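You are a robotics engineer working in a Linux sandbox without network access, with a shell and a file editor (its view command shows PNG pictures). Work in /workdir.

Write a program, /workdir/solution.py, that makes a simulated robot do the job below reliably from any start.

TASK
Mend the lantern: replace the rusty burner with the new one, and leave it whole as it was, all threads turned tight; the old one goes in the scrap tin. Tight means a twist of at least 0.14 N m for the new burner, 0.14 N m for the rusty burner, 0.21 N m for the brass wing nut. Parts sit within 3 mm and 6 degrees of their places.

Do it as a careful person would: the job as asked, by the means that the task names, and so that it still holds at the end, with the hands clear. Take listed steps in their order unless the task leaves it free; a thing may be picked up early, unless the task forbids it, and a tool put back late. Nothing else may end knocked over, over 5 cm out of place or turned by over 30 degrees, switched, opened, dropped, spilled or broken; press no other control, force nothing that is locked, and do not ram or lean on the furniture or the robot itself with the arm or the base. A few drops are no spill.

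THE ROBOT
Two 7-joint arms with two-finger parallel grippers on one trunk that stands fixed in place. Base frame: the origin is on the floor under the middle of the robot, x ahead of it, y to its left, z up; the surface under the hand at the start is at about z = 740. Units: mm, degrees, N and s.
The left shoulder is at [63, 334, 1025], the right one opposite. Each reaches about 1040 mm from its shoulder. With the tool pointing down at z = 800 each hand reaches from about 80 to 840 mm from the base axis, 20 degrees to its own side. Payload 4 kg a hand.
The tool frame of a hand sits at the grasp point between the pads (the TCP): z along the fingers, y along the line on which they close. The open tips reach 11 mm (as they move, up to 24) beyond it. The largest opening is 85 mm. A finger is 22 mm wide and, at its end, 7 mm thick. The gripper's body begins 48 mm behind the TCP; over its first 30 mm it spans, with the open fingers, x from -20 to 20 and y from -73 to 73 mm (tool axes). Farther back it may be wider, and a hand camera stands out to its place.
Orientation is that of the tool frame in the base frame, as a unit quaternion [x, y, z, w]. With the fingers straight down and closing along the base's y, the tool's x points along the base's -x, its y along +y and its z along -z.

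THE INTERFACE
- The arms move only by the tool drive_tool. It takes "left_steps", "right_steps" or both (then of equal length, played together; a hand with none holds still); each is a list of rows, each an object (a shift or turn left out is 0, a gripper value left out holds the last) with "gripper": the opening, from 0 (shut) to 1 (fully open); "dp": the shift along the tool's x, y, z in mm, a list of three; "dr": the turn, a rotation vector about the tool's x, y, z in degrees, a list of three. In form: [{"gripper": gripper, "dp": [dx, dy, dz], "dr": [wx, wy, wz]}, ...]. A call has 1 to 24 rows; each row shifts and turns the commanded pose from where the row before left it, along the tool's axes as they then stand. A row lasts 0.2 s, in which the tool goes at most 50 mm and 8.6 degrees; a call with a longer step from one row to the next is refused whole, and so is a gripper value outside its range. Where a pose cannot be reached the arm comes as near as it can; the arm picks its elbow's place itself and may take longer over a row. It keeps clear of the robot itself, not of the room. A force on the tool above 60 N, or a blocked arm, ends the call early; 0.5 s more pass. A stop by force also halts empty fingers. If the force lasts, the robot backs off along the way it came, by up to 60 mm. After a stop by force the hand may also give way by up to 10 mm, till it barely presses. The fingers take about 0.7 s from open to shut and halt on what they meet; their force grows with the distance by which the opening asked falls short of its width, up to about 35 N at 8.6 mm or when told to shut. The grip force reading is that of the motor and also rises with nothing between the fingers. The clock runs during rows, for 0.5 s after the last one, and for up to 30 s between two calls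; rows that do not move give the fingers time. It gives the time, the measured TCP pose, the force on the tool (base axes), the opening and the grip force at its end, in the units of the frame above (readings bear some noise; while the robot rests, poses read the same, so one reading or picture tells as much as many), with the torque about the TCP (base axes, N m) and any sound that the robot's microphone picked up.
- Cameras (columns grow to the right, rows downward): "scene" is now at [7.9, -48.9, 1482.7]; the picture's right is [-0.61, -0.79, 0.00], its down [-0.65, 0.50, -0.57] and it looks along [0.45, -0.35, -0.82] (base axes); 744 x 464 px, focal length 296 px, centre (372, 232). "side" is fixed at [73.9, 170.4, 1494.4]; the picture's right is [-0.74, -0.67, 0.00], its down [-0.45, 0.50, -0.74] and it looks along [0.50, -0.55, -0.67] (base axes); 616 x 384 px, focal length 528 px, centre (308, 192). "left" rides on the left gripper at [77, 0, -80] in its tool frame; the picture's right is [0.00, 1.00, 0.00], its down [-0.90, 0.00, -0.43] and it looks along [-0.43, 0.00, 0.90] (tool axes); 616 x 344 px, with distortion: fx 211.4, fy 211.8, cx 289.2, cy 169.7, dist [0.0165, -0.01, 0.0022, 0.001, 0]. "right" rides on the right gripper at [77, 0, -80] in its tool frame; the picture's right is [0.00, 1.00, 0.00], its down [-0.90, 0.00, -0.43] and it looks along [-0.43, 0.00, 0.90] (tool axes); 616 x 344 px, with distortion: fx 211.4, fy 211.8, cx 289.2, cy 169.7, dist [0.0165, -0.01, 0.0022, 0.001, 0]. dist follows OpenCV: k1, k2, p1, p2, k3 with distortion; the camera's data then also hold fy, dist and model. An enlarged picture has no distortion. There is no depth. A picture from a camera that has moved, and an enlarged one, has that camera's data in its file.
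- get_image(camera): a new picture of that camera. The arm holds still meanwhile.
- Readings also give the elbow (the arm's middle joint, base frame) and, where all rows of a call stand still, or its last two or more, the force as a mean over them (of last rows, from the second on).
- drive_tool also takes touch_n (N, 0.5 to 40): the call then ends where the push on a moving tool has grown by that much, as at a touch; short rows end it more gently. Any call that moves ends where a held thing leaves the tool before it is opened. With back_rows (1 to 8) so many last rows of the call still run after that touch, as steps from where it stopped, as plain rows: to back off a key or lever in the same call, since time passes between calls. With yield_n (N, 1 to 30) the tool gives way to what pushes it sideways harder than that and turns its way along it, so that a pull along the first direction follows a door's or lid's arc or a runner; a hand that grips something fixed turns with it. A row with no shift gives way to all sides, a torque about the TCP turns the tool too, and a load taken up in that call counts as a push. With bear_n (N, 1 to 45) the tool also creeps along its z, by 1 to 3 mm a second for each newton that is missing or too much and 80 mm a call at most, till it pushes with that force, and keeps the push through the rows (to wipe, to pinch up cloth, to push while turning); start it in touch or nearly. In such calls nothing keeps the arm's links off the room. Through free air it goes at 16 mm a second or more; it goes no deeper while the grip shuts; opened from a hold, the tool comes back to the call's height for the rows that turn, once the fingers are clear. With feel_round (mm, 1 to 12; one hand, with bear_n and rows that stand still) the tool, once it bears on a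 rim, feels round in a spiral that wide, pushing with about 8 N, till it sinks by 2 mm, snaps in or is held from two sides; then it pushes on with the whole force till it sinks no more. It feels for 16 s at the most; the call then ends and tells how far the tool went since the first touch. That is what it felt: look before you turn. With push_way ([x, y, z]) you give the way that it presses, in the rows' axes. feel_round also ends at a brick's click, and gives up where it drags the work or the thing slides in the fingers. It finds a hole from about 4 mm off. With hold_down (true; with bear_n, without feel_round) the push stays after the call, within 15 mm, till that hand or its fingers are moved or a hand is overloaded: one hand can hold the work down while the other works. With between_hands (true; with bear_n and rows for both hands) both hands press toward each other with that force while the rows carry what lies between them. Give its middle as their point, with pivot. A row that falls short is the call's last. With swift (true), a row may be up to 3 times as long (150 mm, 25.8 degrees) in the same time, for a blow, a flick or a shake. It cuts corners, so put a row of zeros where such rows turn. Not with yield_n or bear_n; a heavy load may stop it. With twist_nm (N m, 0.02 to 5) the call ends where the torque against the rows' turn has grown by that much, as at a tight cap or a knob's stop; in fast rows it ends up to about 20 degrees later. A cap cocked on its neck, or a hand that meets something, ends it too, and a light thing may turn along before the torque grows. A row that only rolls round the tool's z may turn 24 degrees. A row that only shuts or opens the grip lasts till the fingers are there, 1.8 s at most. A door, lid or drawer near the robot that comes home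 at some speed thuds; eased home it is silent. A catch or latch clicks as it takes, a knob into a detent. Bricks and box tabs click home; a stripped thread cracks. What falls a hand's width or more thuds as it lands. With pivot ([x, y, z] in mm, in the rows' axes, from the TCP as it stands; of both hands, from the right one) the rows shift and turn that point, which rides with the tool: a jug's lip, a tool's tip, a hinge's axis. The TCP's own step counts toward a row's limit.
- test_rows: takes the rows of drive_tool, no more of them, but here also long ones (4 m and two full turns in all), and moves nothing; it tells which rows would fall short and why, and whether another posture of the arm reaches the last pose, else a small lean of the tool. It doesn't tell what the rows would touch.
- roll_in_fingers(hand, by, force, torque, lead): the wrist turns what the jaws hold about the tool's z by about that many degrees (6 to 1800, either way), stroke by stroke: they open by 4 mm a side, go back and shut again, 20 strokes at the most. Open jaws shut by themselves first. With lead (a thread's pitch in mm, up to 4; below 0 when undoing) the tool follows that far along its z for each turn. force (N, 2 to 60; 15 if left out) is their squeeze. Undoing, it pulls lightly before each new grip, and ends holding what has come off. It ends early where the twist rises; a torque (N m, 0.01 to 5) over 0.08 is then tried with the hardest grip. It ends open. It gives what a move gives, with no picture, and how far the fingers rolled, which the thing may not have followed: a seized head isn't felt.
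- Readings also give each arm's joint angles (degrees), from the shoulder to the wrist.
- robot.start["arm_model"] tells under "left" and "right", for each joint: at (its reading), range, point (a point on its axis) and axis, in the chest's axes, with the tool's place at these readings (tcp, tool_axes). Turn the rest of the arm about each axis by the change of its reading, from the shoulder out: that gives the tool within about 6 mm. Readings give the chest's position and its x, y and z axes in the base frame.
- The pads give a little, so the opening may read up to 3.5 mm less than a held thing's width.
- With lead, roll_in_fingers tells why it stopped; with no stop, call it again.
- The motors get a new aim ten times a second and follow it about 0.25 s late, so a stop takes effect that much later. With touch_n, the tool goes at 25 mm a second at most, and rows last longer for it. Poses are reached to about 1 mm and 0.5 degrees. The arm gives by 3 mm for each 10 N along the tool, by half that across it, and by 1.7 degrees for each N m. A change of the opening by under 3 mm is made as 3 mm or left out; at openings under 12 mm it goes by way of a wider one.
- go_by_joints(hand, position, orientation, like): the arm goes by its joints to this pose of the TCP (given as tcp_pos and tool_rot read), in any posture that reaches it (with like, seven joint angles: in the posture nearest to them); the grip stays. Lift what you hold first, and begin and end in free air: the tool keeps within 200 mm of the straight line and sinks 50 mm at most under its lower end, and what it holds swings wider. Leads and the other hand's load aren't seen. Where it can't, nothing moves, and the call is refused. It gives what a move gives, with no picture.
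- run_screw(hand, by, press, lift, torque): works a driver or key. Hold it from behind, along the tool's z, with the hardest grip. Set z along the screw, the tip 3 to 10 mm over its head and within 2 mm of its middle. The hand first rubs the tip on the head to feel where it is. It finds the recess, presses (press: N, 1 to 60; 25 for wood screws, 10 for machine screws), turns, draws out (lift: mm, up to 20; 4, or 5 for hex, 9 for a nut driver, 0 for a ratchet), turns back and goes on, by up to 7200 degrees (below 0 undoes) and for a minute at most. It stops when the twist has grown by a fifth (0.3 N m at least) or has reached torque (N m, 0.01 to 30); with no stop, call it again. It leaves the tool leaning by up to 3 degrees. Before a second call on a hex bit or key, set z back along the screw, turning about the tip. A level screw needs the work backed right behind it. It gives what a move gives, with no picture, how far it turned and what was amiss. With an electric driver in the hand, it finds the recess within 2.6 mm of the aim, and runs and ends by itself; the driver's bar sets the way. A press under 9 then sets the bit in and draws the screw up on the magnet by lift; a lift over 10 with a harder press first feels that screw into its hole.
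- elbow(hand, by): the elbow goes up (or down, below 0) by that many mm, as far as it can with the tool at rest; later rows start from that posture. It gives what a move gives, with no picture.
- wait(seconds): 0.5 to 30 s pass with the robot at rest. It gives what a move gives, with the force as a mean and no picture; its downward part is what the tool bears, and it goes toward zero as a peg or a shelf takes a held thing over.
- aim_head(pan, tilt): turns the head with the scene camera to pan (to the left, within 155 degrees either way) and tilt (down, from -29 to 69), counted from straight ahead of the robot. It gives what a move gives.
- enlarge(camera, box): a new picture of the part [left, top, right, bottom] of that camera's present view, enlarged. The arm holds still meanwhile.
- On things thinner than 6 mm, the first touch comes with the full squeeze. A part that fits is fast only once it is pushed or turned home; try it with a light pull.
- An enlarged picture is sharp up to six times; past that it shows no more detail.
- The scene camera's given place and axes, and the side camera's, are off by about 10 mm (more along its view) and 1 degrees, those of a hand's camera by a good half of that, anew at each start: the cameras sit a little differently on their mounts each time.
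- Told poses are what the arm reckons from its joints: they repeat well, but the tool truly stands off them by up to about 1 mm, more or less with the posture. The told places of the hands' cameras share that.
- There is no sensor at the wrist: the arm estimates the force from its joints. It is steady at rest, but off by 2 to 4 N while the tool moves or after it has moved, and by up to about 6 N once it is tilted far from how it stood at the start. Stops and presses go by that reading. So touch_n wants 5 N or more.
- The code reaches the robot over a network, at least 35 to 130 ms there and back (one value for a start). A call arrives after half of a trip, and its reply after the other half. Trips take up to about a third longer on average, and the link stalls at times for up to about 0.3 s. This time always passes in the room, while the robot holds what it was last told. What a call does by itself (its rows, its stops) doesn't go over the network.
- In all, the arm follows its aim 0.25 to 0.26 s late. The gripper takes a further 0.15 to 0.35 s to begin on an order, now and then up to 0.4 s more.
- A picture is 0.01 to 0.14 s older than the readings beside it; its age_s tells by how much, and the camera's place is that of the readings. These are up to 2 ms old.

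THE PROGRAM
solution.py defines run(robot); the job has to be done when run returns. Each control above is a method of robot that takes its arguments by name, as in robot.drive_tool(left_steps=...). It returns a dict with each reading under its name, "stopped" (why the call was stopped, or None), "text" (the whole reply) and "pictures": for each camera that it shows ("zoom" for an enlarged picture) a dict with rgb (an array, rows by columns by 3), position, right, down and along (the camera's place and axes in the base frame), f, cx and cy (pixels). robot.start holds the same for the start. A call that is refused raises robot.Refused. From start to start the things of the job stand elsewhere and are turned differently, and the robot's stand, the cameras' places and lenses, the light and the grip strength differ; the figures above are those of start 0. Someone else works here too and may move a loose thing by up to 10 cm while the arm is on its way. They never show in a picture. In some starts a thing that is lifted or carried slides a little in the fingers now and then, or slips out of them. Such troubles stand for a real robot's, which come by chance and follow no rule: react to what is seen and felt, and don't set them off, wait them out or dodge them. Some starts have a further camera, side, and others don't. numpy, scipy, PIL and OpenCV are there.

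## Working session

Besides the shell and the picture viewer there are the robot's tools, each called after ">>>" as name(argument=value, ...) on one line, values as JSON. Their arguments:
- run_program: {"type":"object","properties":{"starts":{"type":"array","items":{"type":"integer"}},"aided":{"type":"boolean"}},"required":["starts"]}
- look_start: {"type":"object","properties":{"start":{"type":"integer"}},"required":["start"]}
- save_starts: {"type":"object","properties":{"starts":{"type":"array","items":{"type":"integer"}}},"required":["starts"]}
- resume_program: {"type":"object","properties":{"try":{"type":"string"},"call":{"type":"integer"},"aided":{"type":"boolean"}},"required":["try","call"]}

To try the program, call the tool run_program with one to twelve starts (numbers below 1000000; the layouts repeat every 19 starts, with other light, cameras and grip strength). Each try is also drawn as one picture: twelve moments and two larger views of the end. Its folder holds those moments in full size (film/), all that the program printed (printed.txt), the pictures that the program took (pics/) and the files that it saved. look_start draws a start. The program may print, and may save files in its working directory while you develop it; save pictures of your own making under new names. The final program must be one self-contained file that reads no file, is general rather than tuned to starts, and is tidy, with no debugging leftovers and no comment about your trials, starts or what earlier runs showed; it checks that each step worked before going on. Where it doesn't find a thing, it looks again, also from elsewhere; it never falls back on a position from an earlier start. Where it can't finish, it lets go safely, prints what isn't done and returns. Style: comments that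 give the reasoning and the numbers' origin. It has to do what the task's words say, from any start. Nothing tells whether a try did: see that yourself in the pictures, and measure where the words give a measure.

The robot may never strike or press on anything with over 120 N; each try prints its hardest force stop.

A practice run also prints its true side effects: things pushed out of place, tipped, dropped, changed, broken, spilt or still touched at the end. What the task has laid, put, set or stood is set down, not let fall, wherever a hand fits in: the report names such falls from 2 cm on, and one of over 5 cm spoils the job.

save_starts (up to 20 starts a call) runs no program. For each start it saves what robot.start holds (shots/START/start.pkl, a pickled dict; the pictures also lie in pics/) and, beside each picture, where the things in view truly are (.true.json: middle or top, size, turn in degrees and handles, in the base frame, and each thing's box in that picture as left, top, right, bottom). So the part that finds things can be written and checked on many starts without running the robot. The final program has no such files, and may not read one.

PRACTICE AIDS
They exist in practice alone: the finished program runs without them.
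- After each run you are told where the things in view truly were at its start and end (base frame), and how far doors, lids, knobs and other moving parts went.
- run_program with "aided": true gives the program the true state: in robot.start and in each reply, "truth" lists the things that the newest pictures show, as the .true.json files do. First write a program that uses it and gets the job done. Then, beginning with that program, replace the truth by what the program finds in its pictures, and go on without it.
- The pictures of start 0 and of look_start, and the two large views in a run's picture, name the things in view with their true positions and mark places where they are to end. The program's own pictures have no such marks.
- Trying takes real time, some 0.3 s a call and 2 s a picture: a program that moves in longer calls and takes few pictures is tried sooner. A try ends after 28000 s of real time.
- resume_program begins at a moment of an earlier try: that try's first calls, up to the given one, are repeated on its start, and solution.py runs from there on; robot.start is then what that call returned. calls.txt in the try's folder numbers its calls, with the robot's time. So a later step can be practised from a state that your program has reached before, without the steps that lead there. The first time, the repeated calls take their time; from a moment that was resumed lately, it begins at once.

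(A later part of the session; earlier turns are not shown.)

```bash
cd /workdir && cat src/c_1shapes.py src/c_2fit.py
```

```text
# ---------------------------------------------------------------- shapes, as the camera sees them

class Solid:
    """A closed surface from a grid of points that wraps round both ways, kept as faces and as edges."""

    def __init__(self, grid, colour):
        self.grid, self.colour = grid, colour
        below, beside = np.roll(grid, -1, 0), np.roll(grid, -1, 1)
        across = np.roll(below, -1, 1)
        normals = np.cross(across - grid, below - beside)
        normals *= np.sign(np.sum(normals * grid)) / (np.linalg.norm(normals, axis=2, keepdims=True) + 1e-12)
        self.faces = np.stack([grid, beside, across, grid, across, below], 2).reshape(-1, 3, 3)
        self.normals = np.repeat(normals.reshape(-1, 3), 2, 0)
        self.edges = np.stack([grid, beside, grid, below], 2).reshape(-1, 2, 3)
        self.sides = np.stack([normals, np.roll(normals, 1, 0), normals, np.roll(normals, 1, 1)], 2).reshape(-1, 2, 3)
        self.sharp = np.sum(self.sides[:, 0] * self.sides[:, 1], axis=1) < math.cos(math.radians(40))

    def moved(self, pose):
        solid = copy.copy(self)
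        solid.grid, solid.faces, solid.edges = (apply(pose, points) for points in (self.grid, self.faces, self.edges))
        solid.normals, solid.sides = (vectors @ pose[:3, :3].T for vectors in (self.normals, self.sides))
        return solid


def lathe(colour, *profile, sides=32):
    """A turned part from a closed outline of (radius, height) pairs."""
    rings = [[(*(max(r, 0.01) * toward(360 * i / sides)), z) for i in range(sides)] for r, z in profile]
    return Solid(np.array(rings), colour)


def slab(colour, corners, thickness):
    """A plate with these corners, lying on its z = 0."""
    corners = np.array(corners, float)
    middle = corners.mean(axis=0) + 0.001 * (corners - corners.mean(axis=0))
    rings = zip((middle, corners, corners, middle), (0, 0, thickness, thickness))
    return Solid(np.array([np.column_stack([ring, np.full(len(ring), z)]) for ring, z in rings]), colour)


def oblong(half_x, half_y):
    return [(half_x, half_y), (-half_x, half_y), (-half_x, -half_y), (half_x, -half_y)]


def posed(solids, pose):
    return [solid.moved(pose) for solid in solids]


def both_ends(*solids):
    return [solid.moved(frame(turn=(0, 0, turn))) for solid in solids for turn in (0, 180)]


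def burner(metal, wick):
    return [lathe(metal, (0, 0), (17.1, 0), (17.1, 14.1), (10.9, 15.4), (10.9, 25.4), (5, 33.7), (0, 33.7)),
            lathe(wick, (0, 33), (3.5, 33), (3.5, 37), (0, 37), sides=16)]


# The outlines were measured in close pictures of the parts, to about 0.2 mm.
AT_POST = frame((60, 0, 0))
POST = lathe("blue", (0, 28), (5.9, 28), (5.9, 140), (7.5, 140), (7.5, 143.7), (0, 143.7), sides=24)
STUD = lathe("steel", (0, 143), (2.55, 143), (2.55, 157), (1.55, 159), (0, 159), sides=16)
HOLE = lathe("hole", (0, 9.5), (2.95, 9.5), (2.95, 9.7), (0, 9.7), sides=16)
RING = lathe("steel", *((11.7, 0) + 2.05 * toward(a) for a in range(0, 360, 36)), sides=24)
WING = slab("brass", [(7, 2), (14.1, 9), (15.1, 14.3), (13.2, 19.3), (8.6, 18.7), (5.5, 9)], 3.1)
SHAPES = {
    "lantern": [lathe("blue", (0, 0), (72, 0), (72, 5.2), (68.5, 5.2), (68.5, 24.4), (50, 37), (20, 41), (0, 41), sides=64),
                lathe("steel", (0, 41), (9, 41), (9, 52), (0, 52)),
                *both_ends(POST.moved(AT_POST), STUD.moved(AT_POST))],
    "hood": [lathe("blue", (0, 0), (24.5, 0), (24.5, 8), (31.1, 8), (31.1, 9.7), (15.6, 24.9), (15.6, 39.6), (19.1, 39.6), (0, 46)),
             slab("blue", oblong(72.2, 12.05), 1.6).moved(frame((0, 0, 8))),
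             *both_ends(HOLE.moved(AT_POST)), RING.moved(frame((0, 0, 59.2), (90, 0, 0)))],
    "globe": [lathe("glass", (19.1, 0), (21.1, 0), (25.9, 16), (28.3, 36), (26.3, 56), (20.5, 81.9), (18.2, 81.9),
                    (24.3, 56), (26.3, 36), (23.9, 16))],
    "cup": [lathe("steel", (12, 0), (24.1, 0), (27.3, 10), (26.7, 12.3), (24.6, 12.3), (24.7, 1.3), (12, 1.3))],
    "burner": burner("brass", "steel"),
    "rusty": burner("rust", "dark"),
    "nut": [lathe("brass", (2.7, 0), (7.05, 0), (7.05, 8.7), (2.7, 8.7)),
            *both_ends(WING.moved(frame((0, 1.55, 0), (90, 0, 0))))],
    "tin": [Solid(np.array([[(x, y, z) for x, y in oblong(65 - inset, 50 - inset)]
                            for inset, z in ((0, 0), (0, 35), (3, 35), (3, 4))], float), "red"),
            slab("red", oblong(62, 47), 4)],
}


def fingers(opening):
    """The gripper's own fingers and palm in the tool's axes, a little oversize: they hide things from its camera."""
    half, tip = opening / 2 - 0.5, tip_depth(opening)
    sections = [(0.01, half, half + 0.02, tip), (11.8, half, half + 9, tip), (11.8, half, half + 15, tip - 8),
                (11.8, half, half + 16, tip - 24), (15, half, half + 26, tip - 38), (20, 0.6 * half, half + 36, tip - 52),
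                (20, 0.3 * half, 0.6 * half + 48, tip - 75), (0.01, 40, 40.02, tip - 75)]
    finger = Solid(np.array([[(x, inner, z), (x, outer, z), (-x, outer, z), (-x, inner, z)]
                             for x, inner, outer, z in sections]), "dark")
    return [*both_ends(finger), slab("dark", oblong(21, 40), 30).moved(frame((0, 0, -78)))]


# ---------------------------------------------------------------- finding shapes in pictures

# Colours as (log red/green, log blue/green), counted from the bench's wood, which takes out the camera's cast.
TINTS = {"wood": (0, 0), "blue": (-0.45, 0.45), "steel": (-0.19, 0.21), "glass": (-0.17, 0.06),
         "brass": (0.05, -0.45), "rust": (0.2, 0), "red": (0.45, 0.04)}


class View:
    """One picture. `pose` is the camera's (x to the right, y down, z ahead); `screens` are solids that hide things."""

    def __init__(self, picture, pose, screens):
        self.pose, self.screens = pose, screens
        self.f, self.centre = picture["f"], np.array([picture["cx"], picture["cy"]]) - 0.5
        rgb = cv2.GaussianBlur(picture["rgb"].astype(np.float32), (0, 0), 1.0)
        self.size = np.array(rgb.shape[1::-1])
        self.tint = np.log((rgb[..., ::2] + 6) / (rgb[..., 1:2] + 6))
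        round_about = cv2.GaussianBlur(rgb, (0, 0), 4) + 12
        light = np.linalg.norm(round_about, axis=2, keepdims=True)
        hue = round_about / light
        self.slopes = []
        for axis in (1, 0):               # shadows and wood grain change only the brightness, so that counts less
            slope = np.gradient(rgb, axis=axis)
            self.slopes.append((slope - 0.7 * hue * np.sum(slope * hue, axis=2, keepdims=True)) / light)

    def local(self, points):
        return (points - self.pose[:3, 3]) @ self.pose[:3, :3]

    def project(self, points):
        local = self.local(points)
        return self.centre + self.f * local[..., :2] / np.maximum(local[..., 2:], 1)

    def shows(self, pixels):
        return np.all((pixels >= 4) & (pixels < self.size - 4), axis=-1)

    def on_level(self, pixel, height):
        """Where a pixel's ray meets a level plane."""
        ray = self.pose[:3, :3] @ (*((pixel - self.centre) / self.f), 1)
        return self.pose[:3, 3] + ray * (height - self.pose[2, 3]) / min(ray[2], -0.05)

    def coloured(self, colours, wood):
        """The pixels that are nearest to one of these colours."""
        nearest = np.argmin([np.sum((self.tint - wood - tint) ** 2, axis=2) for tint in TINTS.values()], axis=0)
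        return np.isin(nearest, [list(TINTS).index(colour) for colour in colours])

    def cover(self, solids):
        """The pixels that the solids take up, each solid taken as convex."""
        mask = np.zeros(self.size[::-1], np.uint8)
        for solid in solids:
            points = solid.grid.reshape(-1, 3)
            points = points[self.local(points)[:, 2] > 10]
            if len(points):
                cv2.fillConvexPoly(mask, cv2.convexHull(np.int32(self.project(points).round())), 1)
        return mask > 0

    def hidden(self, points, solids):
        """Which points lie behind a face: as a mix of its corners they have no share below 0, and over 1 in all."""
        eye = self.pose[:3, 3]
        rays = (points - eye).astype(np.float32)
        rays *= 1 - 0.6 / np.linalg.norm(rays, axis=1, keepdims=True)       # a face does not hide its own edge
        result = np.zeros(len(points), bool)
        for solid in solids:
            if solid.colour not in ("glass", "hole"):
                corners = solid.faces - eye
                corners = corners[(np.sum(corners[:, 0] * solid.normals, axis=1) < 0) & (abs(np.linalg.det(corners)) > 0.1)]
                shares = rays @ np.linalg.inv(corners).astype(np.float32).transpose(2, 1, 0)
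                result |= np.any((shares.min(axis=0) >= 0) & (shares.sum(axis=0) > 1), axis=1)
        return result

    def contour(self, solids, spacing=4.0):
        """Points in sight on the solids' outlines and creases, each with the picture's direction across it."""
        ends = []
        for solid in solids:
            facing = np.einsum("ijk,ik->ij", solid.sides, self.pose[:3, 3] - solid.edges[:, 0]) > 0
            ends.append(solid.edges[(facing[:, 0] != facing[:, 1]) | (solid.sharp & facing[:, 0])])
        ends = np.vstack(ends)
        ends = ends[np.all(self.local(ends)[..., 2] > 15, axis=1) & (np.linalg.norm(ends[:, 1] - ends[:, 0], axis=1) > 0.2)]
        runs = np.diff(self.project(ends), axis=1)[:, 0]
        lengths = np.linalg.norm(runs, axis=1) + 1e-9
        marks, total = np.arange(spacing / 2, lengths.sum(), spacing), np.cumsum(lengths)
        which = np.searchsorted(total, marks)
        share = ((total[which] - marks) / lengths[which])[:, None]
        points = ends[which, 0] * share + ends[which, 1] * (1 - share)
        across = runs[which][:, ::-1] * (1, -1) / lengths[which, None]
        keep = self.shows(self.project(points))
        keep[keep] = ~self.hidden(points[keep], [*solids, *self.screens])
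        return points[keep], across[keep]

    def strength(self, pixels, across):
        """How much of an edge, from 0 to 1, runs through each pixel; 0.02 a pixel is about the faintest real one."""
        x, y = (pixels[..., i].astype(np.float32) for i in (0, 1))
        across = across.astype(np.float32)
        slope = sum(cv2.remap(self.slopes[i], x, y, cv2.INTER_LINEAR) * across[..., i, None] for i in (0, 1))
        slope = np.linalg.norm(slope, axis=-1)
        return slope / (slope + 0.02)

    def misses(self, points, across, reach):
        """How far across each contour point the best edge near it lies, in pixels, and its strength."""
        steps = np.arange(-reach - 1, reach + 1.1, 0.5)
        found = self.strength(self.project(points)[:, None] + steps[:, None] * across[:, None], across[:, None])
        before, here, after = found[:, :-2], found[:, 1:-1], found[:, 2:]
        worth = here * (here > before) * (here >= after) * np.exp(-0.5 * (steps[1:-1] / reach) ** 2)
        best = np.arange(len(points)), worth.argmax(axis=1)
        bend = np.minimum(before[best] + after[best] - 2 * here[best], -1e-6)
        offset = np.clip((before[best] - after[best]) / (4 * bend), -0.25, 0.25)
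        return steps[1:-1][best[1]] + offset, here[best] * (worth[best] > 0)

    def rates(self, points, across, axes):
        """Pixels across the contour for each mm along, and each degree about, the three axes of a pose."""
        local = self.local(points)
        depth = local[:, 2:]
        pull = np.hstack([across, -np.sum(across * local[:, :2], axis=1, keepdims=True) / depth]) * self.f / depth
        pull = pull @ self.pose[:3, :3].T
        return np.hstack([pull @ axes[:3, :3], np.radians(np.cross(points - axes[:3, 3], pull) @ axes[:3, :3])])


def agreement(misses, strengths):
    """From 0 to 1: how much of a contour lies on edges. Bare wood gives about 0.1."""
    return float(np.sum(strengths * np.exp(-0.5 * (misses / 1.2) ** 2)) / (len(misses) + 10))


def solve_step(rates, misses, strengths, reach, spread, so_far):
    """The step that best takes up the misses; strays count little, and `spread` holds the total near 0."""
    prior = 4 / np.maximum(spread, 1e-4) ** 2         # neighbours err together, as if each were good to 2 pixels
    step, weights = np.zeros(len(spread)), strengths ** 2
    for _ in range(5):
        step = np.linalg.solve((rates.T * weights) @ rates + np.diag(prior), (rates.T * weights) @ misses - prior * so_far)
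        weights = strengths ** 2 / (1 + ((misses - rates @ step) / (0.3 * reach + 0.2)) ** 2) ** 2
    return step


def rough_step(view, solids, pose, spread):
    """Tries a grid of shifts and turns, 3 pixels apart, in the three freest ways. Returns the best and its worth."""
    points, across = view.contour(posed(solids, pose))
    if len(points) < 12:
        return np.zeros(6), 0.0
    points, across = (values[::1 + len(values) // 220] for values in (points, across))
    counts = np.minimum(2.5 * spread * np.percentile(abs(view.rates(points, across, pose)), 92, axis=0) // 3, 12)
    counts[np.argsort(counts)[:3]] = 0
    ways = [np.linspace(-2.5, 2.5, int(2 * count + 1)) * (count > 0) for count in counts]
    grid = np.stack(np.meshgrid(*ways), axis=-1).reshape(-1, 6)
    steps = grid * spread
    turns = Rotation.from_rotvec(steps[:, 3:], degrees=True).as_matrix()
    moved = apply(np.linalg.inv(pose), points) @ turns.transpose(0, 2, 1) + steps[:, None, :3]
    worth = view.strength(view.project(apply(pose, moved)), across[None]).mean(axis=1) - 0.003 * np.sum(grid ** 2, axis=1)
    return steps[worth.argmax()], worth.max()


def align(view, solids, guesses, spread):
    """Fits a pose near one of the guesses, and rates it from 0 to 1.

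    `spread` tells how far off a guess may be, along and about its own axes (0: not at all).
    """
    spread = np.array(spread, float)
    (total, _), guess = max(((rough_step(view, solids, guess, spread), guess) for guess in guesses), key=lambda r: r[0][1])
    for reach in (5, 4, 3, 2, 2):
        pose = guess @ frame(total[:3], total[3:])
        points, across = view.contour(posed(solids, pose))
        if len(points) < 12:
            return guess, 0.0
        misses, strengths = view.misses(points, across, reach)
        total = total + solve_step(view.rates(points, across, pose), misses, strengths, reach, spread, total)
    return guess @ frame(total[:3], total[3:]), agreement(misses, strengths)
```

```bash
cd /workdir && cat src/d_job.py
```

```text
# ---------------------------------------------------------------- the job

@dataclass(frozen=True)
class Part:
    """Sizes in mm, heights from the part's own foot; measured in pictures and by the grip."""
    label: str
    shape: str
    radius: float
    height: float
    grip: float               # the TCP's height when it is gripped from above
    width: float              # what the shut grip then reads
    opening: float
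    seat: tuple               # its foot in the lantern's axes: x along the posts, z from the bench
    spot: tuple               # where it is best parked, from the lantern's place of work


PARTS = {
    "near nut": Part("near wing nut", "nut", 16, 20, 26.5, 13.4, 23, (-60, 0, 146), (-165, 30)),
    "far nut": Part("far wing nut", "nut", 16, 20, 26.5, 13.4, 23, (60, 0, 146), (-165, -80)),
    "hood": Part("hood", "hood", 31, 74, 49, 36.7, 55, (0, 0, 136), (-150, -440)),
    "globe": Part("globe", "globe", 28, 82, 85, 42.3, 58, (0, 0, 61), (-70, -170)),
    "cup": Part("globe cup", "cup", 27, 13, 24, 53.5, 66, (0, 0, 59), (-160, -310)),
    "rusty": Part("rusty burner", "rusty", 17, 38, 33, 33.8, 42, (0, 0, 43), (-160, -200)),
    "new": Part("new burner", "burner", 17, 38, 29, 33.8, 42, (0, 0, 43), (-160, -200)),
    "lantern": Part("lantern", "lantern", 72, 210, 187, 36.7, 62, (0, 0, 0), (0, 0)),
}
NUTS = ("near nut", "far nut")

WORK_PLACE = np.array([540.0, -140.0])   # both arms reach it with the elbows well bent
WORK_HEADING = -15.0                     # the posts' line there: the wrist's strokes stay in its range
HOLD_BEARING = 100.0                     # the left hand comes from its own side, between the posts
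MARGIN = 15.0                            # kept round things in travel; the arm's lag cuts corners by less


def outline(name):
    """A thing as upright cylinders: x, y, radius and top, in its own axes."""
    if name == "lantern":
        return [(0, 0, 72, 30), (0, 0, 55, 40), (60, 0, 8, 159), (-60, 0, 8, 159)]
    if name == "hood":
        return [(0, 0, 31, 26), (0, 0, 19, 41), (0, 0, 15, 74)] + [(x, 0, 16, 10) for x in (-60, -40, 40, 60)]
    if name == "tin":
        return [(x, y, 24, 35) for x in (-48, -16, 16, 48) for y in (-33, 0, 33)]
    return [(0, 0, PARTS[name].radius, PARTS[name].height)]


def placed(cylinders, pose):
    cylinders = np.array(cylinders, float)
    tops = apply(pose, cylinders[:, [0, 1, 3]])
    return np.column_stack([tops[:, :2], cylinders[:, 2], tops[:, 2]])


def underside(name):
    """Points round a carried thing's foot, in its own axes."""
    return np.array([(x + r * math.cos(a), y + r * math.sin(a), 0) for x, y, r, _ in outline(name)
                     for a in np.linspace(0, 2 * math.pi, int(6 + r / 3), endpoint=False)])


def gaps(points, cylinders):
    """Level and upright gaps between each point and each cylinder."""
    level = np.hypot(points[:, None, 0] - cylinders[:, 0], points[:, None, 1] - cylinders[:, 1]) - cylinders[:, 2]
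    return level, points[:, None, 2] - cylinders[:, 3]


class Job:
    def __init__(self, robot):
        self.link = Link(robot)
        self.left, self.right = Hand(self.link, "left"), Hand(self.link, "right")
        self.eye = Eye(self)
        self.at = {}                      # poses of the things that stand on the bench
        self.fitted = {name: frame(PARTS[name].seat) for name in PARTS if name not in ("new", "lantern")}
        self.load, self.in_hand = None, None          # the part in the right hand, and its pose in the tool's axes
        self.hold = None                  # the left hand's pose while it holds the lantern down
        self.work = WORK_PLACE

    # ------------------------------------------------------------ where things are

    def pose_of(self, name):
        return self.at["lantern"] @ self.fitted[name] if name in self.fitted else self.at[name]

    def seat_of(self, name):
        return self.at["lantern"] @ frame(PARTS[name].seat)

    def obstacles(self, but=None):
        skip = {but, self.load}
        names = [name for name in self.at if name not in skip]
        if "lantern" in names:
            names += [name for name in self.fitted if name not in skip]
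        found = [placed(outline(name), self.pose_of(name)) for name in names]
        if self.hold is not None:         # the upper side of the leaning left hand, from its tips to its wrist
            found.append(placed([(-11, 0, 12, 14), (-14, 0, 22, -12), (-16, 0, 35, -36), (-54, 0, 45, -85),
                                 (-54, 0, 55, -125), (-55, 0, 55, -200), (-70, 0, 70, -300)], self.hold))
        return np.vstack(found) if found else np.zeros((0, 4))

    # ------------------------------------------------------------ moving about

    def body(self, opening):
        points = hand_points(opening)
        return np.vstack([points, apply(self.in_hand, underside(self.load))]) if self.load else points

    def route(self, corners, goal, spin, step, body, obstacles):
        """Poses along the corners to above the goal, lifted no more than the things on the way ask for."""
        start = self.right.aim
        corners = np.array([start[:2, 3], *corners, goal[:2, 3]])
        run = np.concatenate([[0], np.cumsum(np.linalg.norm(np.diff(corners, axis=0), axis=1) + 1e-6)])
        count = max(math.ceil(run[-1] / step), len(line(start, goal, 1e9, spin)))
        poses, needs = [], []
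        for share in np.linspace(0, 1, count + 1):
            pose = blend(start, goal, share, spin)
            pose[:2, 3] = [np.interp(share * run[-1], run, corners[:, i]) for i in (0, 1)]
            if self.load:                 # a load goes low, so that it can't fall far
                pose[2, 3] = min(start[2, 3], goal[2, 3])
            level, above = gaps(apply(pose, body), obstacles)
            poses.append(pose)
            needs.append(pose[2, 3] + np.max(MARGIN - above[level < MARGIN], initial=0))
        needs = np.array([max(needs[max(i - 1, 0):i + 2]) for i in range(len(needs))])
        needs[0], needs[-1] = max(needs[0], start[2, 3]), max(needs[-1], goal[2, 3])
        heights = np.minimum(np.maximum.accumulate(needs), np.maximum.accumulate(needs[::-1])[::-1])
        for pose, height in zip(poses, heights):
            pose[2, 3] = height
        above = heights - min(start[2, 3], goal[2, 3])
        return run[-1] * (1 + above.mean() / 60) + 3 * above.max(), poses

    def travel(self, goal, opening=None):
        """Takes the right hand to a pose in free air, round or over what stands in the way."""
        hand = self.right
        spin, step = hand.spin_to(goal), 25.0 if self.load else 40.0
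        body, obstacles = self.body(max(opening or 0, hand.width)), self.obstacles()
        ways = [[]]
        if self.load and apart(hand.aim, goal) > 40:
            middle = self.at["lantern"][:2, 3]
            ways += [[middle + r * toward(WORK_HEADING + a)] for r in (130, 220) for a in range(0, 360, 30)]
            ways = [way for way in ways if not way or self.eye.room(way[0]) > 40]
        poses = min((self.route(way, goal, spin, step, body, obstacles) for way in ways), key=lambda r: r[0])[1]
        steps, last = [], hand.aim
        for pose in poses + [goal]:
            if not np.allclose(pose, last, atol=1e-3):
                steps += line(last, pose, step + 5, turn=8.4)
                last = pose
        stopped = hand.play(steps or [None], opening)
        if stopped and length(hand.read("wrist_force")) > 20:
            hand.rise(30)
            raise Trouble("the hand met something on its way")
        hand.arrive(goal)

    def strain(self, tool, opening, but=None):
        """How poor a low pose is for the right hand: infinite out of reach, large close to things."""
        if not (self.right.reaches(tool) and self.right.reaches(shifted(tool, dz=55))):
            return math.inf
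        points = apply(tool, hand_points(opening))
        clear = np.min(np.maximum(*gaps(points, self.obstacles(but))), initial=99)
        unknown = np.mean([self.eye.room(point) < 10 for point in points[points[:, 2] < BENCH + 250][::3]])
        return 20 * max(0, 18 - clear) + 300 * unknown + abs(wrap(heading_of(tool) - WORK_HEADING)) / 6

    def grip_on(self, name, pose, bearing, lean=0.0):
        """The tool's pose for a part standing at `pose`; a leaning hand turns about the pads' lower end."""
        part = PARTS[name]
        pad = tip_depth(part.width) - 4
        point = pose[:3, 3] + UP * (part.grip - pad + abs(lean) / 6)
        return pointing_down(point, bearing, lean) @ frame((0, 0, -pad))

    def choose_grip(self, name, goal=None):
        """Bearing and lean for taking a part off the bench. The hand leans out only to reach far things."""
        pose, part = self.at[name], PARTS[name]
        turns = (0, 180) if part.shape in ("nut", "hood") else range(0, 360, 15)

        def cost(choice):
            tool = self.grip_on(name, pose, *choice)
            then = 0 if goal is None else self.strain(goal @ between(pose, tool), part.opening, name)
            return self.strain(tool, part.opening + 8, name) + then + 6 * abs(choice[1])

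        best = min(((heading_of(pose) + turn, lean) for turn in turns for lean in (0, 8, -8, 16, -16, 25, -25)),
                   key=cost)
        if cost(best) == math.inf:
            raise Trouble(f"the {part.label} is out of reach")
        return best

    def above(self, name, tool):
        """The pose over a grip, with the tips 10 mm clear of the part's top."""
        part = PARTS[name]
        return shifted(tool, dz=part.height - part.grip + tip_depth(part.opening) + 10)

    def close_on(self, name, tool):
        """From above a part: down round it and shut. Tells whether the grip reads as it should."""
        hand, part = self.right, PARTS[name]
        hand.move(self.above(name, tool), 15)
        blocked = hand.move(tool, 5, touch_n=10)
        if not blocked and abs(hand.shut() - part.width) < 2.5:
            return True
        hand.open(part.opening)
        hand.move(self.above(name, tool), 10)
        return False

    def take(self, name, pose):
        self.load, self.in_hand = name, between(self.right.pose, pose)
        self.right.holding = True

    def let_go(self, opening):
        self.load = None
        self.right.open(opening)

    # ------------------------------------------------------------ parts on the bench

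    def pick_up(self, name, goal=None):
        """Grips a part on the bench. The last look is from just above it, since it may be moved meanwhile."""
        part = PARTS[name]
        for _ in range(6):
            bearing, lean = self.choose_grip(name, goal)
            before = self.at[name]
            self.travel(self.above(name, self.grip_on(name, before, bearing, lean)), part.opening + 8)
            self.at[name] = pose = self.find(name)
            turned = wrap(heading_of(pose) - heading_of(before), 180) if part.shape in ("nut", "hood") else 0
            if apart(pose, before) > 12 or abs(turned) > 15:
                continue
            if self.close_on(name, self.grip_on(name, pose, bearing + turned, lean)):
                self.take(name, pose)
                return
        raise Trouble(f"could not grip the {part.label}")

    def find(self, name):
        pose = self.eye.on_bench(name)
        if pose is None or tilt_of(pose) > 10:
            raise Trouble(f"the {PARTS[name].label} is not to be found")
        return pose

    def spot_for(self, name):
        """The free place nearest to the part's wish, with room for the open hand all round."""
        part = PARTS[name]
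        need = 95 if name == "hood" else 65
        things = self.obstacles(but=name)
        things = np.vstack([things, (*self.work, 90, 0)])
        spots = np.array([(x, y, 0) for x in range(300, 660, 10) for y in range(-720, 60, 10)], float)
        free = np.minimum(gaps(spots, things)[0].min(axis=1) - 12, [self.eye.room(spot) for spot in spots])
        reach = np.linalg.norm(spots[:, :2] - self.right.shoulder[:2], axis=1)
        cost = np.linalg.norm(spots[:, :2] - self.work - part.spot, axis=1) + 20 * np.maximum(0, need - free)
        cost += 1000 * ((reach < 290) | (reach > 620) | (spots[:, 1] > self.work[1] + 50))
        return spots[np.argmin(cost), :2]

    def set_down(self, goal, free_heading=True, opening=None):
        """Carries the load to `goal`, lowers it till it touches and lets go. Returns the pose it was left in."""
        hand, name = self.right, self.load
        part = PARTS[name]
        tools = [spun(goal, turn) @ np.linalg.inv(self.in_hand) for turn in (range(0, 360, 15) if free_heading else [0])]
        tool = min(tools, key=lambda pose: self.strain(pose, part.opening + 8, "tin" if name == "rusty" else None))
        self.travel(shifted(tool, dz=8))
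        if not hand.move(shifted(tool, dz=-6), 2, touch_n=6):
            raise Trouble(f"the {part.label} does not come to rest")
        left_at = hand.pose @ self.in_hand
        self.let_go(opening or part.opening + 8)
        self.at[name] = upright(left_at[:2, 3], heading_of(left_at), goal[2, 3])
        hand.move(self.above(name, hand.aim), 15)
        self.at[name] = self.find(name)

    def park(self, name):
        self.set_down(upright(self.spot_for(name), WORK_HEADING))

    def carry_lantern(self, goal):
        """Moves the whole lantern by its cap, a few mm over the bench."""
        self.pick_up("lantern", goal)
        self.right.rise(8, 3)
        self.set_down(goal, free_heading=False)

    # ------------------------------------------------------------ getting ready

    def survey(self):
        self.left.unfold(pointing_down((430, 260, 1080), HOLD_BEARING))
        self.at.update(self.eye.survey())
        self.eye.calibrate()

    def choose_work_place(self):
        """Free bench for the tank and, to its left, for the low camera of the hand that holds it."""
        tin = placed(outline("tin"), self.at["tin"])

        def cost(place):
            points = np.array([(*(place + r * toward(HOLD_BEARING)), 0) for r in (0, 100, 160, 220)])
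            free = np.minimum(gaps(points, tin)[0].min(axis=1), [self.eye.room(point) for point in points])
            return length(place - WORK_PLACE) + 10 * np.maximum(0, (115, 50, 50, 50) - free).sum()

        self.work = min((WORK_PLACE + (x, y) for x in range(-80, 41, 10) for y in range(-120, 121, 10)), key=cost)

    def hold_down(self):
        """The shut left fingers press on the tank's flat top, so that the threads can't turn the lantern.

        They lean in at 30 degrees with the camera underneath, which leaves the room between the posts to the
        right hand. They touch 48 mm from the middle: farther out the top is a steep bevel.
        """
        hand = self.left
        tip = np.append(self.at["lantern"][:2, 3] + 48 * toward(HOLD_BEARING), BENCH + 38)
        press = pointing_down(tip, HOLD_BEARING, -60) @ frame((-11, 0, -24))
        outside = shifted(press, *(80 * toward(HOLD_BEARING)), 70)
        hand.move(shifted(outside, dz=110), opening=0)
        hand.lift_elbow()
        hand.move(outside, 25)
        hand.arrive(outside)
        hand.move(shifted(press, dz=12), 20)
        touched = hand.move(shifted(press, dz=-8), 2, touch_n=6)
        if not touched or abs(hand.pose[2, 3] - press[2, 3]) > 6:
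            hand.move(outside, 20)
            raise Trouble("the left hand does not find the tank's top")
        self.hold = hand.pose
        how = dict(bear_n=32, hold_down=True, push_way=(-UP @ press[:3, :3]).round(3).tolist())
        idle = np.array(hand.read("wrist_force"))
        hand.play([None] * 5, **how)
        for _ in range(2):                # the arm gives unevenly and would shove the tank sideways: ease that off
            drag = (hand.read("wrist_force") - idle)[:2]
            if length(drag) > 4:
                hand.play([shifted(hand.aim, *(0.35 * drag)), None, None], **how)

    def release_hold(self):
        """The press has taken the commanded pose about 20 mm below the tool, so the lift is longer by that."""
        hand = self.left
        hand.rise(35, 5)
        hand.move(shifted(hand.aim, *(90 * toward(HOLD_BEARING)), 90), 25)
        hand.move(pointing_down((430, 260, 1080), HOLD_BEARING))
        hand.lift_elbow()
        self.hold = None

    # ------------------------------------------------------------ threads

    def over_lantern(self, name, bearing):
        """Goes above a fitted part and measures it and the lantern afresh."""
        self.travel(self.above(name, self.grip_on(name, self.pose_of(name), bearing)), PARTS[name].opening)
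        self.eye.on_lantern(name)

    def stroke_back(self, name, angle, lift):
        """Lets go, swings the wrist back and grips again; `lift` takes the fingers over a nut's wings."""
        hand, part = self.right, PARTS[name]
        high = shifted(hand.aim, dz=lift)
        swing = hand.rolls(high, angle)
        steps = [high, None, *swing, None, *line(swing[-1], shifted(swing[-1], dz=-lift), 10)] if lift else swing
        hand.holding = False
        hand.play([part.opening, *steps, None, 0.0])
        return abs(hand.width - part.width) < 2.5

    def comes_free(self):
        """A light pull: a thread that still holds stops it within 3 mm."""
        hand = self.right
        start = hand.aim
        if hand.rise(8, 2, touch_n=8):
            hand.move(start, 3)
            return False
        return True

    def undo_nut(self, name):
        hand = self.right
        line_of_posts = heading_of(self.at["lantern"])
        self.over_lantern(name, line_of_posts)
        pose = self.pose_of(name)
        bearing = line_of_posts - 30 + wrap(heading_of(pose) - line_of_posts + 30, 180)
        axis = self.seat_of(name)
        tool = self.grip_on(name, axis, bearing)
        hand.roll(hand.spin_to(tool))
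        if not self.close_on(name, tool):
            raise Trouble("no grip on the nut")
        turned, angle = 0.0, line_of_posts + 150 - bearing
        while turned < 3400:
            hand.roll(angle, 0.8 * angle / 360)
            turned += angle
            if turned > 2100 and self.comes_free():
                break
            angle = 180
            if not self.stroke_back(name, -180, 20):
                raise Trouble("lost the grip on the nut")
        else:
            raise Trouble("the nut does not come off")
        del self.fitted[name]
        self.take(name, upright(hand.pose[:2, 3], heading_of(hand.pose), hand.pose[2, 3] - PARTS[name].grip))
        hand.rise(14, 7)

    def undo_burner(self):
        hand, name = self.right, "rusty"
        line_of_posts = heading_of(self.at["lantern"])
        self.over_lantern(name, line_of_posts - 35)
        tool = self.grip_on(name, self.seat_of(name), line_of_posts - 35)
        hand.move(self.above(name, tool), 15)
        if hand.move(tool, 5, touch_n=10):
            raise Trouble("no room round the burner")
        self.stroke_back(name, -20, 0)
        turned = 0.0
        while turned < 2400:
            hand.roll(110, 2 * 110 / 360 if turned < 950 else 0, 12 if turned == 0 else 23)
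            turned += 110
            if turned > 800 and self.comes_free():
                break
            if not self.stroke_back(name, -110, 0):
                raise Trouble("lost the grip on the burner")
        else:
            raise Trouble("the rusty burner does not come off")
        del self.fitted[name]
        self.take(name, upright(hand.pose[:2, 3], heading_of(hand.pose), hand.pose[2, 3] - PARTS[name].grip))
        hand.rise(8, 4)
        hand.roll(-55)

    def twist(self):
        return self.right.read("wrist_torque")[2]

    def tighten_burner(self):
        hand, name = self.right, "new"
        self.fitted[name] = frame(PARTS[name].seat)
        self.load = None
        lowest = self.seat_of(name)[2, 3] + 33
        firm, turned = 0, 0.0
        while firm < 2:
            if turned > 1800:
                raise Trouble("the new burner does not get tight")
            start = hand.aim
            drop = min(2 * 105 / 360, max(0, start[2, 3] - lowest))
            hand.roll(-105, -drop, 23 if turned < 700 else 12, twist_nm=0.5)
            done = wrap(heading_of(start) - heading_of(hand.aim))
            turned += done
            held = self.twist()
            hand.open(PARTS[name].opening)
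            firm += abs(held - self.twist()) > 0.2
            self.eye.note("burner twist", turned, held, self.twist())
            if firm < 2:
                self.stroke_back(name, done, 0)
        hand.roll(wrap(heading_of(self.at["lantern"]) - 35 - heading_of(hand.aim)))
        hand.move(self.above(name, hand.aim), 15)

    def tighten_nut(self, name):
        hand = self.right
        self.fitted[name] = frame(PARTS[name].seat)
        self.load = None
        turned = 0.0
        while True:
            if turned > 3400:
                raise Trouble("the nut does not get tight")
            start = hand.aim
            stopped = hand.roll(-180, -0.4 if turned < 2200 else 0, 23 if turned < 1900 else 10, twist_nm=0.45)
            turned += (heading_of(start) - heading_of(hand.aim) + 90) % 360 - 90
            if stopped:
                held = self.twist()
                hand.open(20)
                self.eye.note("nut twist", turned, held, self.twist())
                break
            if not self.stroke_back(name, 180, 20):
                raise Trouble("lost the grip on the nut")
        hand.move(self.above(name, hand.aim), 15)

    # ------------------------------------------------------------ loose parts on the lantern

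    def lift_off(self, name):
        hand = self.right
        bearing = heading_of(self.at["lantern"]) - (0 if name == "hood" else 30)
        self.over_lantern(name, bearing)
        pose = self.pose_of(name)
        if not self.close_on(name, self.grip_on(name, pose, heading_of(pose) if name == "hood" else bearing)):
            raise Trouble(f"no grip on the {PARTS[name].label}")
        del self.fitted[name]
        self.take(name, pose)
        if name == "globe":
            base = hand.aim
            for _ in range(4):
                hand.play([shifted(base, dz=z) @ frame((0, y, 0)) for y, z in
                           ((0, 3), (6, 3), (6, 5), (-6, 5), (-6, 7), (6, 7), (6, 9), (0, 9))])
                if self.eye.cup_stays():
                    break
            else:
                raise Trouble("the cup clings to the globe")
            hand.rise(21, 5)
        else:
            hand.rise(30, 4)

    def put_on(self, name, bearing, hover, stop, slack):
        """Lowers the load onto its seat. `hover` and `stop` are its foot's heights over the seat."""
        hand = self.right
        for attempt in range(5):
            seat = self.seat_of(name)
            if name == "globe":
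                seat[:2, 3] = self.pose_of("cup")[:2, 3]
            turn = bearing - heading_of(seat @ np.linalg.inv(self.in_hand))
            seat = spun(seat, 180 * round(wrap(turn) / 180) if name == "hood" else turn)
            if attempt == 0:
                self.travel(shifted(seat @ np.linalg.inv(self.in_hand), dz=hover + 12))
            self.in_hand = self.eye.in_hand(name)
            tool = seat @ np.linalg.inv(self.in_hand)
            hand.move(shifted(tool, dz=hover), 3)
            hand.aim = shifted(hand.aim, *(hand.pose[:2, 3] - hand.aim[:2, 3]) * (apart(hand.pose, hand.aim) > 0.7))
            hand.play([shifted(tool, dz=hover - 2)] + line(shifted(tool, dz=hover - 2), shifted(tool, dz=stop - 5), 2),
                      touch_n=6)
            height = hand.pose[2, 3] - tool[2, 3] - stop
            self.eye.note("put on", name, height)
            if height > slack and PARTS[name].shape == "nut":
                hand.play([None] * 3, bear_n=8, feel_round=3)
                height = hand.pose[2, 3] - tool[2, 3] - stop
                self.eye.note("felt", name, height)
            if abs(height) < slack:
                return
            hand.move(shifted(tool, dz=hover + 12), 4)
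        raise Trouble(f"the {PARTS[name].label} does not go on")

    def refit(self, name, hover):
        self.pick_up(name)
        self.right.rise(8, 4)
        del self.at[name]
        self.put_on(name, heading_of(self.at["lantern"]) - (0 if name == "hood" else 30), hover, 0, 2.5)
        self.let_go(PARTS[name].opening)
        self.fitted[name] = frame(PARTS[name].seat)
        self.right.move(self.above(name, self.right.aim), 10)
        self.eye.on_lantern(name)

    # ------------------------------------------------------------ the whole job

    def mend(self):
        self.survey()
        self.choose_work_place()
        self.pick_up("new")
        self.right.rise(8, 4)
        self.park("new")
        home = self.at["lantern"]
        self.carry_lantern(upright(self.work, WORK_HEADING))
        self.hold_down()
        for name in NUTS:
            self.right.lift_elbow()
            self.undo_nut(name)
            self.park(name)
        self.right.lift_elbow()
        for name in ("hood", "globe", "cup"):
            self.lift_off(name)
            self.park(name)
        self.undo_burner()
        tin = self.at["tin"]
        self.set_down(shifted(tin, dz=4), opening=46)
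        self.right.lift_elbow()
        self.pick_up("new")
        self.right.rise(8, 4)
        del self.at["new"]
        self.put_on("new", heading_of(self.at["lantern"]) + 50, 16, 5, 2.2)
        self.tighten_burner()
        self.eye.on_lantern("new")
        self.right.lift_elbow()
        self.refit("cup", 28)
        self.refit("globe", 26)
        self.refit("hood", 22)
        for name in NUTS:
            self.pick_up(name)
            self.right.rise(8, 4)
            del self.at[name]
            self.put_on(name, heading_of(self.at["lantern"]) + 150, 21, 5, 2.5)
            self.tighten_nut(name)
            self.right.lift_elbow()
            self.eye.on_lantern(name)
        self.right.rise(70)
        self.release_hold()
        self.carry_lantern(home)
        self.right.move(pointing_down((400, -350, 1080), heading_of(self.right.aim)))


def run(robot):
    Job(robot).mend()
```

```bash
cd /workdir && cat dev/eye_aid.py dev/log.py dev/mk.py dev/data.py tmp/cal.py
```

```text
import pickle
MOUNT = frame((77, 0.2, -80), (0, -25.52, 0)) @ frame(turn=(0, 0, 90))
NAMES = {"nut": "wing nut", "hood": "lantern hood", "globe": "glass globe", "cup": "globe cup", "rusty": "rusty burner",
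         "burner": "new burner", "lantern": "lantern tank"}


class Eye:
    def __init__(self, job):
        self.job = job
        self.link = job.link
        self.known = {}

    def note(self, *a):
        LOG.write('   # ' + ' '.join('%.2f' % x if isinstance(x, float) else str(x) for x in a) + '\n')

    def room(self, p):
        return min(p[0] - 280, 760 - p[0], p[1] + 720, 240 - p[1])

    def shoot(self, tag, pose=None, radius=0, height=0):
        hand = self.job.right
        box = [0, 0, 616, 344]
        if pose is not None:
            pts = apply(pose, [(*(radius * toward(a)), z) for a in range(0, 360, 30) for z in (0, height)])
            c = apply(np.linalg.inv(hand.pose @ MOUNT), pts)
            uv = 211.4 * c[:, :2] / np.maximum(c[:, 2:], 20) + (289.2, 169.7)
            lo, hi = np.clip(uv.min(0) - 14, 0, (600, 330)), np.clip(uv.max(0) + 14, 16, (616, 344))
            box = [int(lo[0]), int(lo[1]), int(hi[0]), int(hi[1])]
        reply = self.link.call("enlarge", camera="right", box=box)
        self.truth = reply["truth"]
        return reply

    def true(self, shape, near=None):
        c = [t for t in self.truth if NAMES[shape] in t["name"] and "centre" in t]
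        if not c:
            return None
        if near is not None:
            c.sort(key=lambda t: length(np.array(t["centre"][:2]) - near[:2, 3]))
        t = c[0]
        yaw = t["yaw"]
        if near is not None:
            yaw = heading_of(near) + wrap(yaw - heading_of(near), 180)
        return upright(t["centre"], yaw, t["foot_top_z"][0]) @ frame(turn=(t["tilt"] * (t["tilt"] > 9), 0, 0))

    def survey(self):
        hand = self.job.right
        first = 135 if hand.read("joint angles")[6] > 0 else -135
        spot = pointing_down((480, -170, 1100), 0)
        spot = spun(spot, hand.outward(spot) + first)
        hand.unfold(spot)
        found = {}
        for i in range(4):
            if i:
                hand.roll(-first * 2 / 3)
            self.shoot("survey")
            for name, shape in (("lantern", "lantern"), ("new", "burner")):
                if self.true(shape) is not None:
                    found[name] = self.true(shape)
            for t in self.truth:
                if t["name"] == "scrap tin" and "top" in t:
                    found["tin"] = upright(t["top"], t["yaw"])
        found["lantern"] = spun(found["lantern"], -180 * round((heading_of(found["lantern"]) - WORK_HEADING) / 180))
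        return found

    def calibrate(self):
        hand, lantern = self.job.right, self.job.at["lantern"]
        out = lantern[:2, 3] - hand.shoulder[:2]
        middle = hand.shoulder[:2] + out * min(1, 615 / length(out))
        first = 135 if hand.read("joint angles")[6] > 0 else -135
        hand.lift_elbow()
        for i in range(4):
            spot = pointing_down((*(middle + (-1) ** i * 25 * toward(azimuth(out) + 90)), 1000), azimuth(out) + first * (1 - 2 * i / 3))
            if i:
                hand.roll(-first * 2 / 3)
            hand.move(spot, spin=hand.spin_to(spot))
            hand.arrive(spot)
            self.shoot("calibrate", lantern, 80, 190)
        hand.lift_elbow()

    def on_bench(self, name):
        part = PARTS[name]
        near = self.job.at[name]
        self.shoot("bench", near, 75 if name == "hood" else part.radius + 10, part.height)
        pose = self.true(part.shape, near)
        if pose is None or apart(pose, near) > 12 or tilt_of(pose) > 10:
            self.shoot("search")
            pose = self.true(part.shape, near)
            self.note("MOVED", name, near[:3, 3].round(0), None if pose is None else (pose[:3, 3].round(0), round(tilt_of(pose))))
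        return pose

    def on_lantern(self, name):
        job, part = self.job, PARTS[name]
        self.shoot("lantern", job.at["lantern"], 75, 150)
        job.at["lantern"] = self.true("lantern", job.at["lantern"])
        self.shoot("fitted", job.pose_of(name), 75 if name == "hood" else part.radius + 3, part.height)
        job.fitted[name] = between(job.at["lantern"], self.true(part.shape, job.pose_of(name)))

    def in_hand(self, name):
        job, part = self.job, PARTS[name]
        pose = job.right.pose @ job.in_hand
        self.shoot("hand", shifted(pose, dz=-25), 75 if name == "hood" else part.radius + 3, part.height + 25)
        now = between(job.right.pose, self.true(part.shape, pose))
        if part.shape != "hood":
            now[:3, :3] = job.in_hand[:3, :3]
        now[1, 3] = 0
        self.note("in hand", name, now[:3, 3].round(1), job.in_hand[:3, 3].round(1))
        return now

    def cup_stays(self):
        self.shoot("cup", self.job.seat_of("cup"), 32, 60)
        z = self.true("cup")[2, 3]
        self.note("cup", z)
        return z < 801


import pickle, traceback, sys
LOG = open('log.txt', 'w')
SHOTS = []
_count = [0]
_call = Link.call
JOB = [None]


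def _f(v, n=1):
    return ' '.join('%.*f' % (n, x) for x in v)


def _logged(self, name, **k):
    reply = _call(self, name, **k)
    _count[0] += 1
    f = sys._getframe(1)
    where = []
    while f is not None:
        if f.f_code.co_name not in ('play', 'move', 'rise', 'roll', 'mend', 'run', '_run', '<module>', '<lambda>') and 'self' in f.f_locals:
            where.append(f.f_code.co_name)
        f = f.f_back
    where = '/'.join(reversed(where[:3]))
    o, job = self.last, JOB[0]
    truth = [t for t in reply.get('truth', []) if 'centre' in t]
    if name in ('enlarge', 'get_image'):
        pic = list(reply['pictures'].values())[0]
        SHOTS.append(dict(call=_count[0], where=where, args=k, cam={a: b for a, b in pic.items() if a != 'rgb'}, truth=reply.get('truth'),
                          last={a: b for a, b in o.items() if a.startswith(('left', 'right', 't'))and a not in ('text', 'truth')},
                          at={a: b.copy() for a, b in job.at.items()}, fitted={a: b.copy() for a, b in job.fitted.items()},
                          load=job.load, in_hand=job.in_hand, hold=job.hold, mount=getattr(job.eye, 'mount', None),
                          name=next((g.f_locals['name'] for g in [sys._getframe(i) for i in range(1, 5)] if isinstance(g.f_locals.get('name'), str) and g.f_locals['name'] in list(PARTS) + ['tin']), None)))
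        LOG.write('%d %s PIC\n' % (_count[0], where))
        return reply
    h = 'left' if 'left_steps' in k or k.get('hand') == 'left' else 'right'
    T = frame(o[h + '_tcp_pos'], Rotation.from_quat(o[h + '_tool_rot']).as_rotvec(degrees=True))
    near = sorted(truth, key=lambda t: length(np.subtract(t['centre'], T[:3, 3] - (0, 0, 25))))[:1] + [t for t in truth if 'tank' in t['name']]
    extra = [l[:110] for l in reply['text'].split('\n') if l and not l.startswith(('left', 'right', 'chest', 'head', 't:'))]
    LOG.write('%d t%.0f %s %s%s [%s] b%.0f F[%s] Tz%.2f w%.1f J%.0f,%.0f e%.0f %s %s\n' % (
        _count[0], o['t'], where, h[0].upper(), len(k.get(h + '_steps', [])) or name, _f(T[:3, 3]), heading_of(T), _f(o[h + '_wrist_force'], 0), o[h + '_wrist_torque'][2],
        o[h + '_width'], o[h + '_joint angles'][2], o[h + '_joint angles'][6], o[h + '_elbow'][2],
        ' '.join('|%s %s y%g t%g' % (t['name'].split()[-1], _f(t['centre'], 0), t['yaw'], t['tilt']) for t in near), extra or ''))
    return reply


Link.call = _logged
_init = Job.__init__


def _init_logged(self, robot):
    _init(self, robot)
    JOB[0] = self


Job.__init__ = _init_logged
_run = run


def run(robot):
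    try:
        _run(robot)
    except Exception as e:
        LOG.write(traceback.format_exc())
        print('EXC', repr(e)[:200], 'at call', _count[0])
    finally:
        LOG.close()
        pickle.dump(SHOTS, open('shots.pkl', 'wb'))
"""mk.py aid|real|final [try call codefile]"""
import sys,pickle,base64
mode=sys.argv[1]
R=lambda f:open('/workdir/'+f).read()
import glob
eye=R('dev/eye_aid.py') if mode=='aid' else ''.join(open(f).read() for f in sorted(glob.glob('/workdir/src/c_*.py')))
head=R('src/0_head.py') if glob.glob('/workdir/src/0_head.py') else ''
s=head+R('src/a_geometry.py')+R('src/b_hand.py')+eye+R('src/d_job.py')
if len(sys.argv)>2:
    shots=[d for d in pickle.load(open('/workdir/'+sys.argv[2]+'/shots.pkl','rb')) if d['call']<=int(sys.argv[3])]
    d=shots[-1]; st={k:d.get(k) for k in ('at','fitted','load','in_hand','hold','mount','more')}
    s+='''

import pickle, base64
def run(robot):
    st = pickle.loads(base64.b64decode(%r))
    self = Job(robot)
    self.at, self.fitted, self.load, self.in_hand, self.hold = st['at'], st['fitted'], st['load'], st['in_hand'], st['hold']
    if st['mount'] is not None: self.eye.mount = st['mount']
    for k, v in (st['more'] or {}).items(): setattr(self.eye if k.startswith('eye.') else self, k.split('.')[-1], v)
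    self.right.holding = self.load is not None
    _count[0] = %d
    hand = self.right
''' % (base64.b64encode(pickle.dumps(st)).decode(),int(sys.argv[3]))+''.join('    '+l+'\n' for l in open(sys.argv[4]).read().split('\n'))
if mode!='final': s+=R('dev/log.py')
open('/workdir/solution.py','w').write(s)
compile(s,'solution.py','exec')
import sys, glob, pickle, os
import numpy as np, cv2
os.chdir('/workdir')
for f in ['src/a_geometry.py', 'src/b_hand.py'] + sorted(glob.glob('src/c_*.py')) + ['src/d_job.py']:
    exec(compile(open(f).read(), f, 'exec'), globals())
TN = {"nut": "wing nut", "hood": "lantern hood", "globe": "glass globe", "cup": "globe cup", "rusty": "rusty burner",
      "burner": "new burner", "lantern": "lantern tank", "tin": "scrap tin"}

def load(run):
    shots = pickle.load(open(run + '/shots.pkl', 'rb'))
    files = sorted(glob.glob(run + '/pics/*_zoom.png'))
    for d, f in zip(shots, files):
        d['file'] = f; d['run'] = run
        d['tool'] = frame(d['last']['right_tcp_pos'], Rotation.from_quat(d['last']['right_tool_rot']).as_rotvec(degrees=True))
    return shots

def picture(d):
    return dict(d['cam'], rgb=cv2.imread(d['file'])[..., ::-1].copy())

def trues(d, shape):
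    return [upright(t['centre'], t['yaw'], t['foot_top_z'][0]) for t in d['truth'] or [] if TN[shape] in t['name'] and 'centre' in t]

def true(d, shape, near=None):
    c = trues(d, shape)
    if not c: return None
    if near is not None:
        c.sort(key=lambda p: apart(p, near))
        return spun(c[0], 180 * round((heading_of(near) - heading_of(c[0])) / 180))
    return c[0]

def mont(ims, out, cols, W=None):
    if W: ims = [cv2.resize(i, (W, int(i.shape[0] * W / i.shape[1])), interpolation=cv2.INTER_AREA if W < i.shape[1] else cv2.INTER_CUBIC) for i in ims]
    H = max(i.shape[0] for i in ims); W = max(i.shape[1] for i in ims)
    ims = [np.pad(i, ((0, H - i.shape[0]), (0, W - i.shape[1]), (0, 0))) for i in ims]
    ims += [np.zeros_like(ims[0])] * (-len(ims) % cols)
    cv2.imwrite(out, np.vstack([np.hstack(ims[i:i + cols]) for i in range(0, len(ims), cols)]))
RUNS = sorted(glob.glob('runs/031_*') + glob.glob('runs/034_*'))
MOUNT = frame((77, 0, -80), (-19.97, -19.99, 88.3))
def told(d):
    c = d['cam']; C = np.eye(4)
    C[:3, :3] = Rotation.from_matrix(np.column_stack([c['right'], c['down'], c['along']])).as_matrix()
    tool = C @ np.linalg.inv(MOUNT); tool[:3, 3] = d['last']['right_tcp_pos']
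    return tool
def view(d, mount=MOUNT):
    tool = told(d)
    v = View(picture(d), tool @ mount, posed(fingers(d['last']['right_width']), tool))
    v.tool = tool; v.raw = picture(d)['rgb']
    return v
def draw(v, sets, scale=1, reach=None):
    im = cv2.resize(v.raw[..., ::-1].copy(), None, fx=scale, fy=scale, interpolation=cv2.INTER_CUBIC)
    for (pts, ac), col in sets:
        if not len(pts): continue
        for p in (v.project(pts) + 0.5) * scale - 0.5:
            cv2.circle(im, (int(p[0] * 16), int(p[1] * 16)), 10, col, -1, cv2.LINE_AA, 4)
    return im
def whole(pose, names=('near nut', 'far nut', 'hood', 'globe', 'cup', 'rusty')):
    return posed(SHAPES['lantern'] + [s for n in names for s in posed(SHAPES[PARTS[n].shape], frame(PARTS[n].seat))], pose)
import sys; sys.path.insert(0,'dev')
from data import *
import time
np.set_printoptions(precision=2,suppress=True,linewidth=200)
def calib(shots, verbose=False):
    ds=[d for d in shots if 'calibrate' in d['where']]
    vs=[view(d) for d in ds]
    L=true(ds[0],'lantern'); mount=MOUNT.copy(); tot=np.zeros(6)
    for it,reach in enumerate((14,14,10,10,7,5,4,3,3,2,2)):
        A=[];b=[];w=[]
        S=whole(L,('near nut','far nut','hood'))
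        for v in vs:
            v.pose=v.tool@mount
            p,a=v.contour(S); m,s=v.misses(p,a,reach)
            A.append(np.hstack([v.rates(p,a,L)[:,[0,1,5]],-v.rates(p,a,v.pose)])); b.append(m); w.append(s)
        A=np.vstack(A);b=np.concatenate(b);w0=np.concatenate(w)**2
        x=np.zeros(9)
        pri=np.r_[0,0,0,[1/4.]*3,[1/0.5]*3]**2*10
        for k in range(6):
            w=w0/(1+((b-A@x)/(0.3*reach+0.2))**2)**2 if k else w0
            x=np.linalg.solve((A.T*w)@A+np.diag(pri),(A.T*w)@b-pri*np.r_[0,0,0,tot])
        L=L@frame((x[0],x[1],0),(0,0,x[2])); mount=mount@frame(x[3:6],x[6:]); tot+=x[3:]
        if verbose: print(reach,x,np.median(abs(b-A@x)))
    for v in vs: v.pose=v.tool@mount
    return mount,L,vs,ds,np.median(abs(b-A@x))
if __name__=='__main__':
  for r in RUNS:
    t=time.time(); mount,L,vs,ds,res=calib(load(r))
    e=between(MOUNT,mount); T=true(ds[0],'lantern',L)
    print(r,e[:3,3],turn_of(e),'L',L[:2,3]-T[:2,3],round(heading_of(L)-heading_of(T),2),'res %.2f'%res,'%.1fs'%(time.time()-t))
    if r.endswith('034_start3'):
        mont([draw(v,[(v.contour(whole(L)),(0,255,255))],2)[:, 150:1100] for v in vs],'tmp/o.png',2)
```

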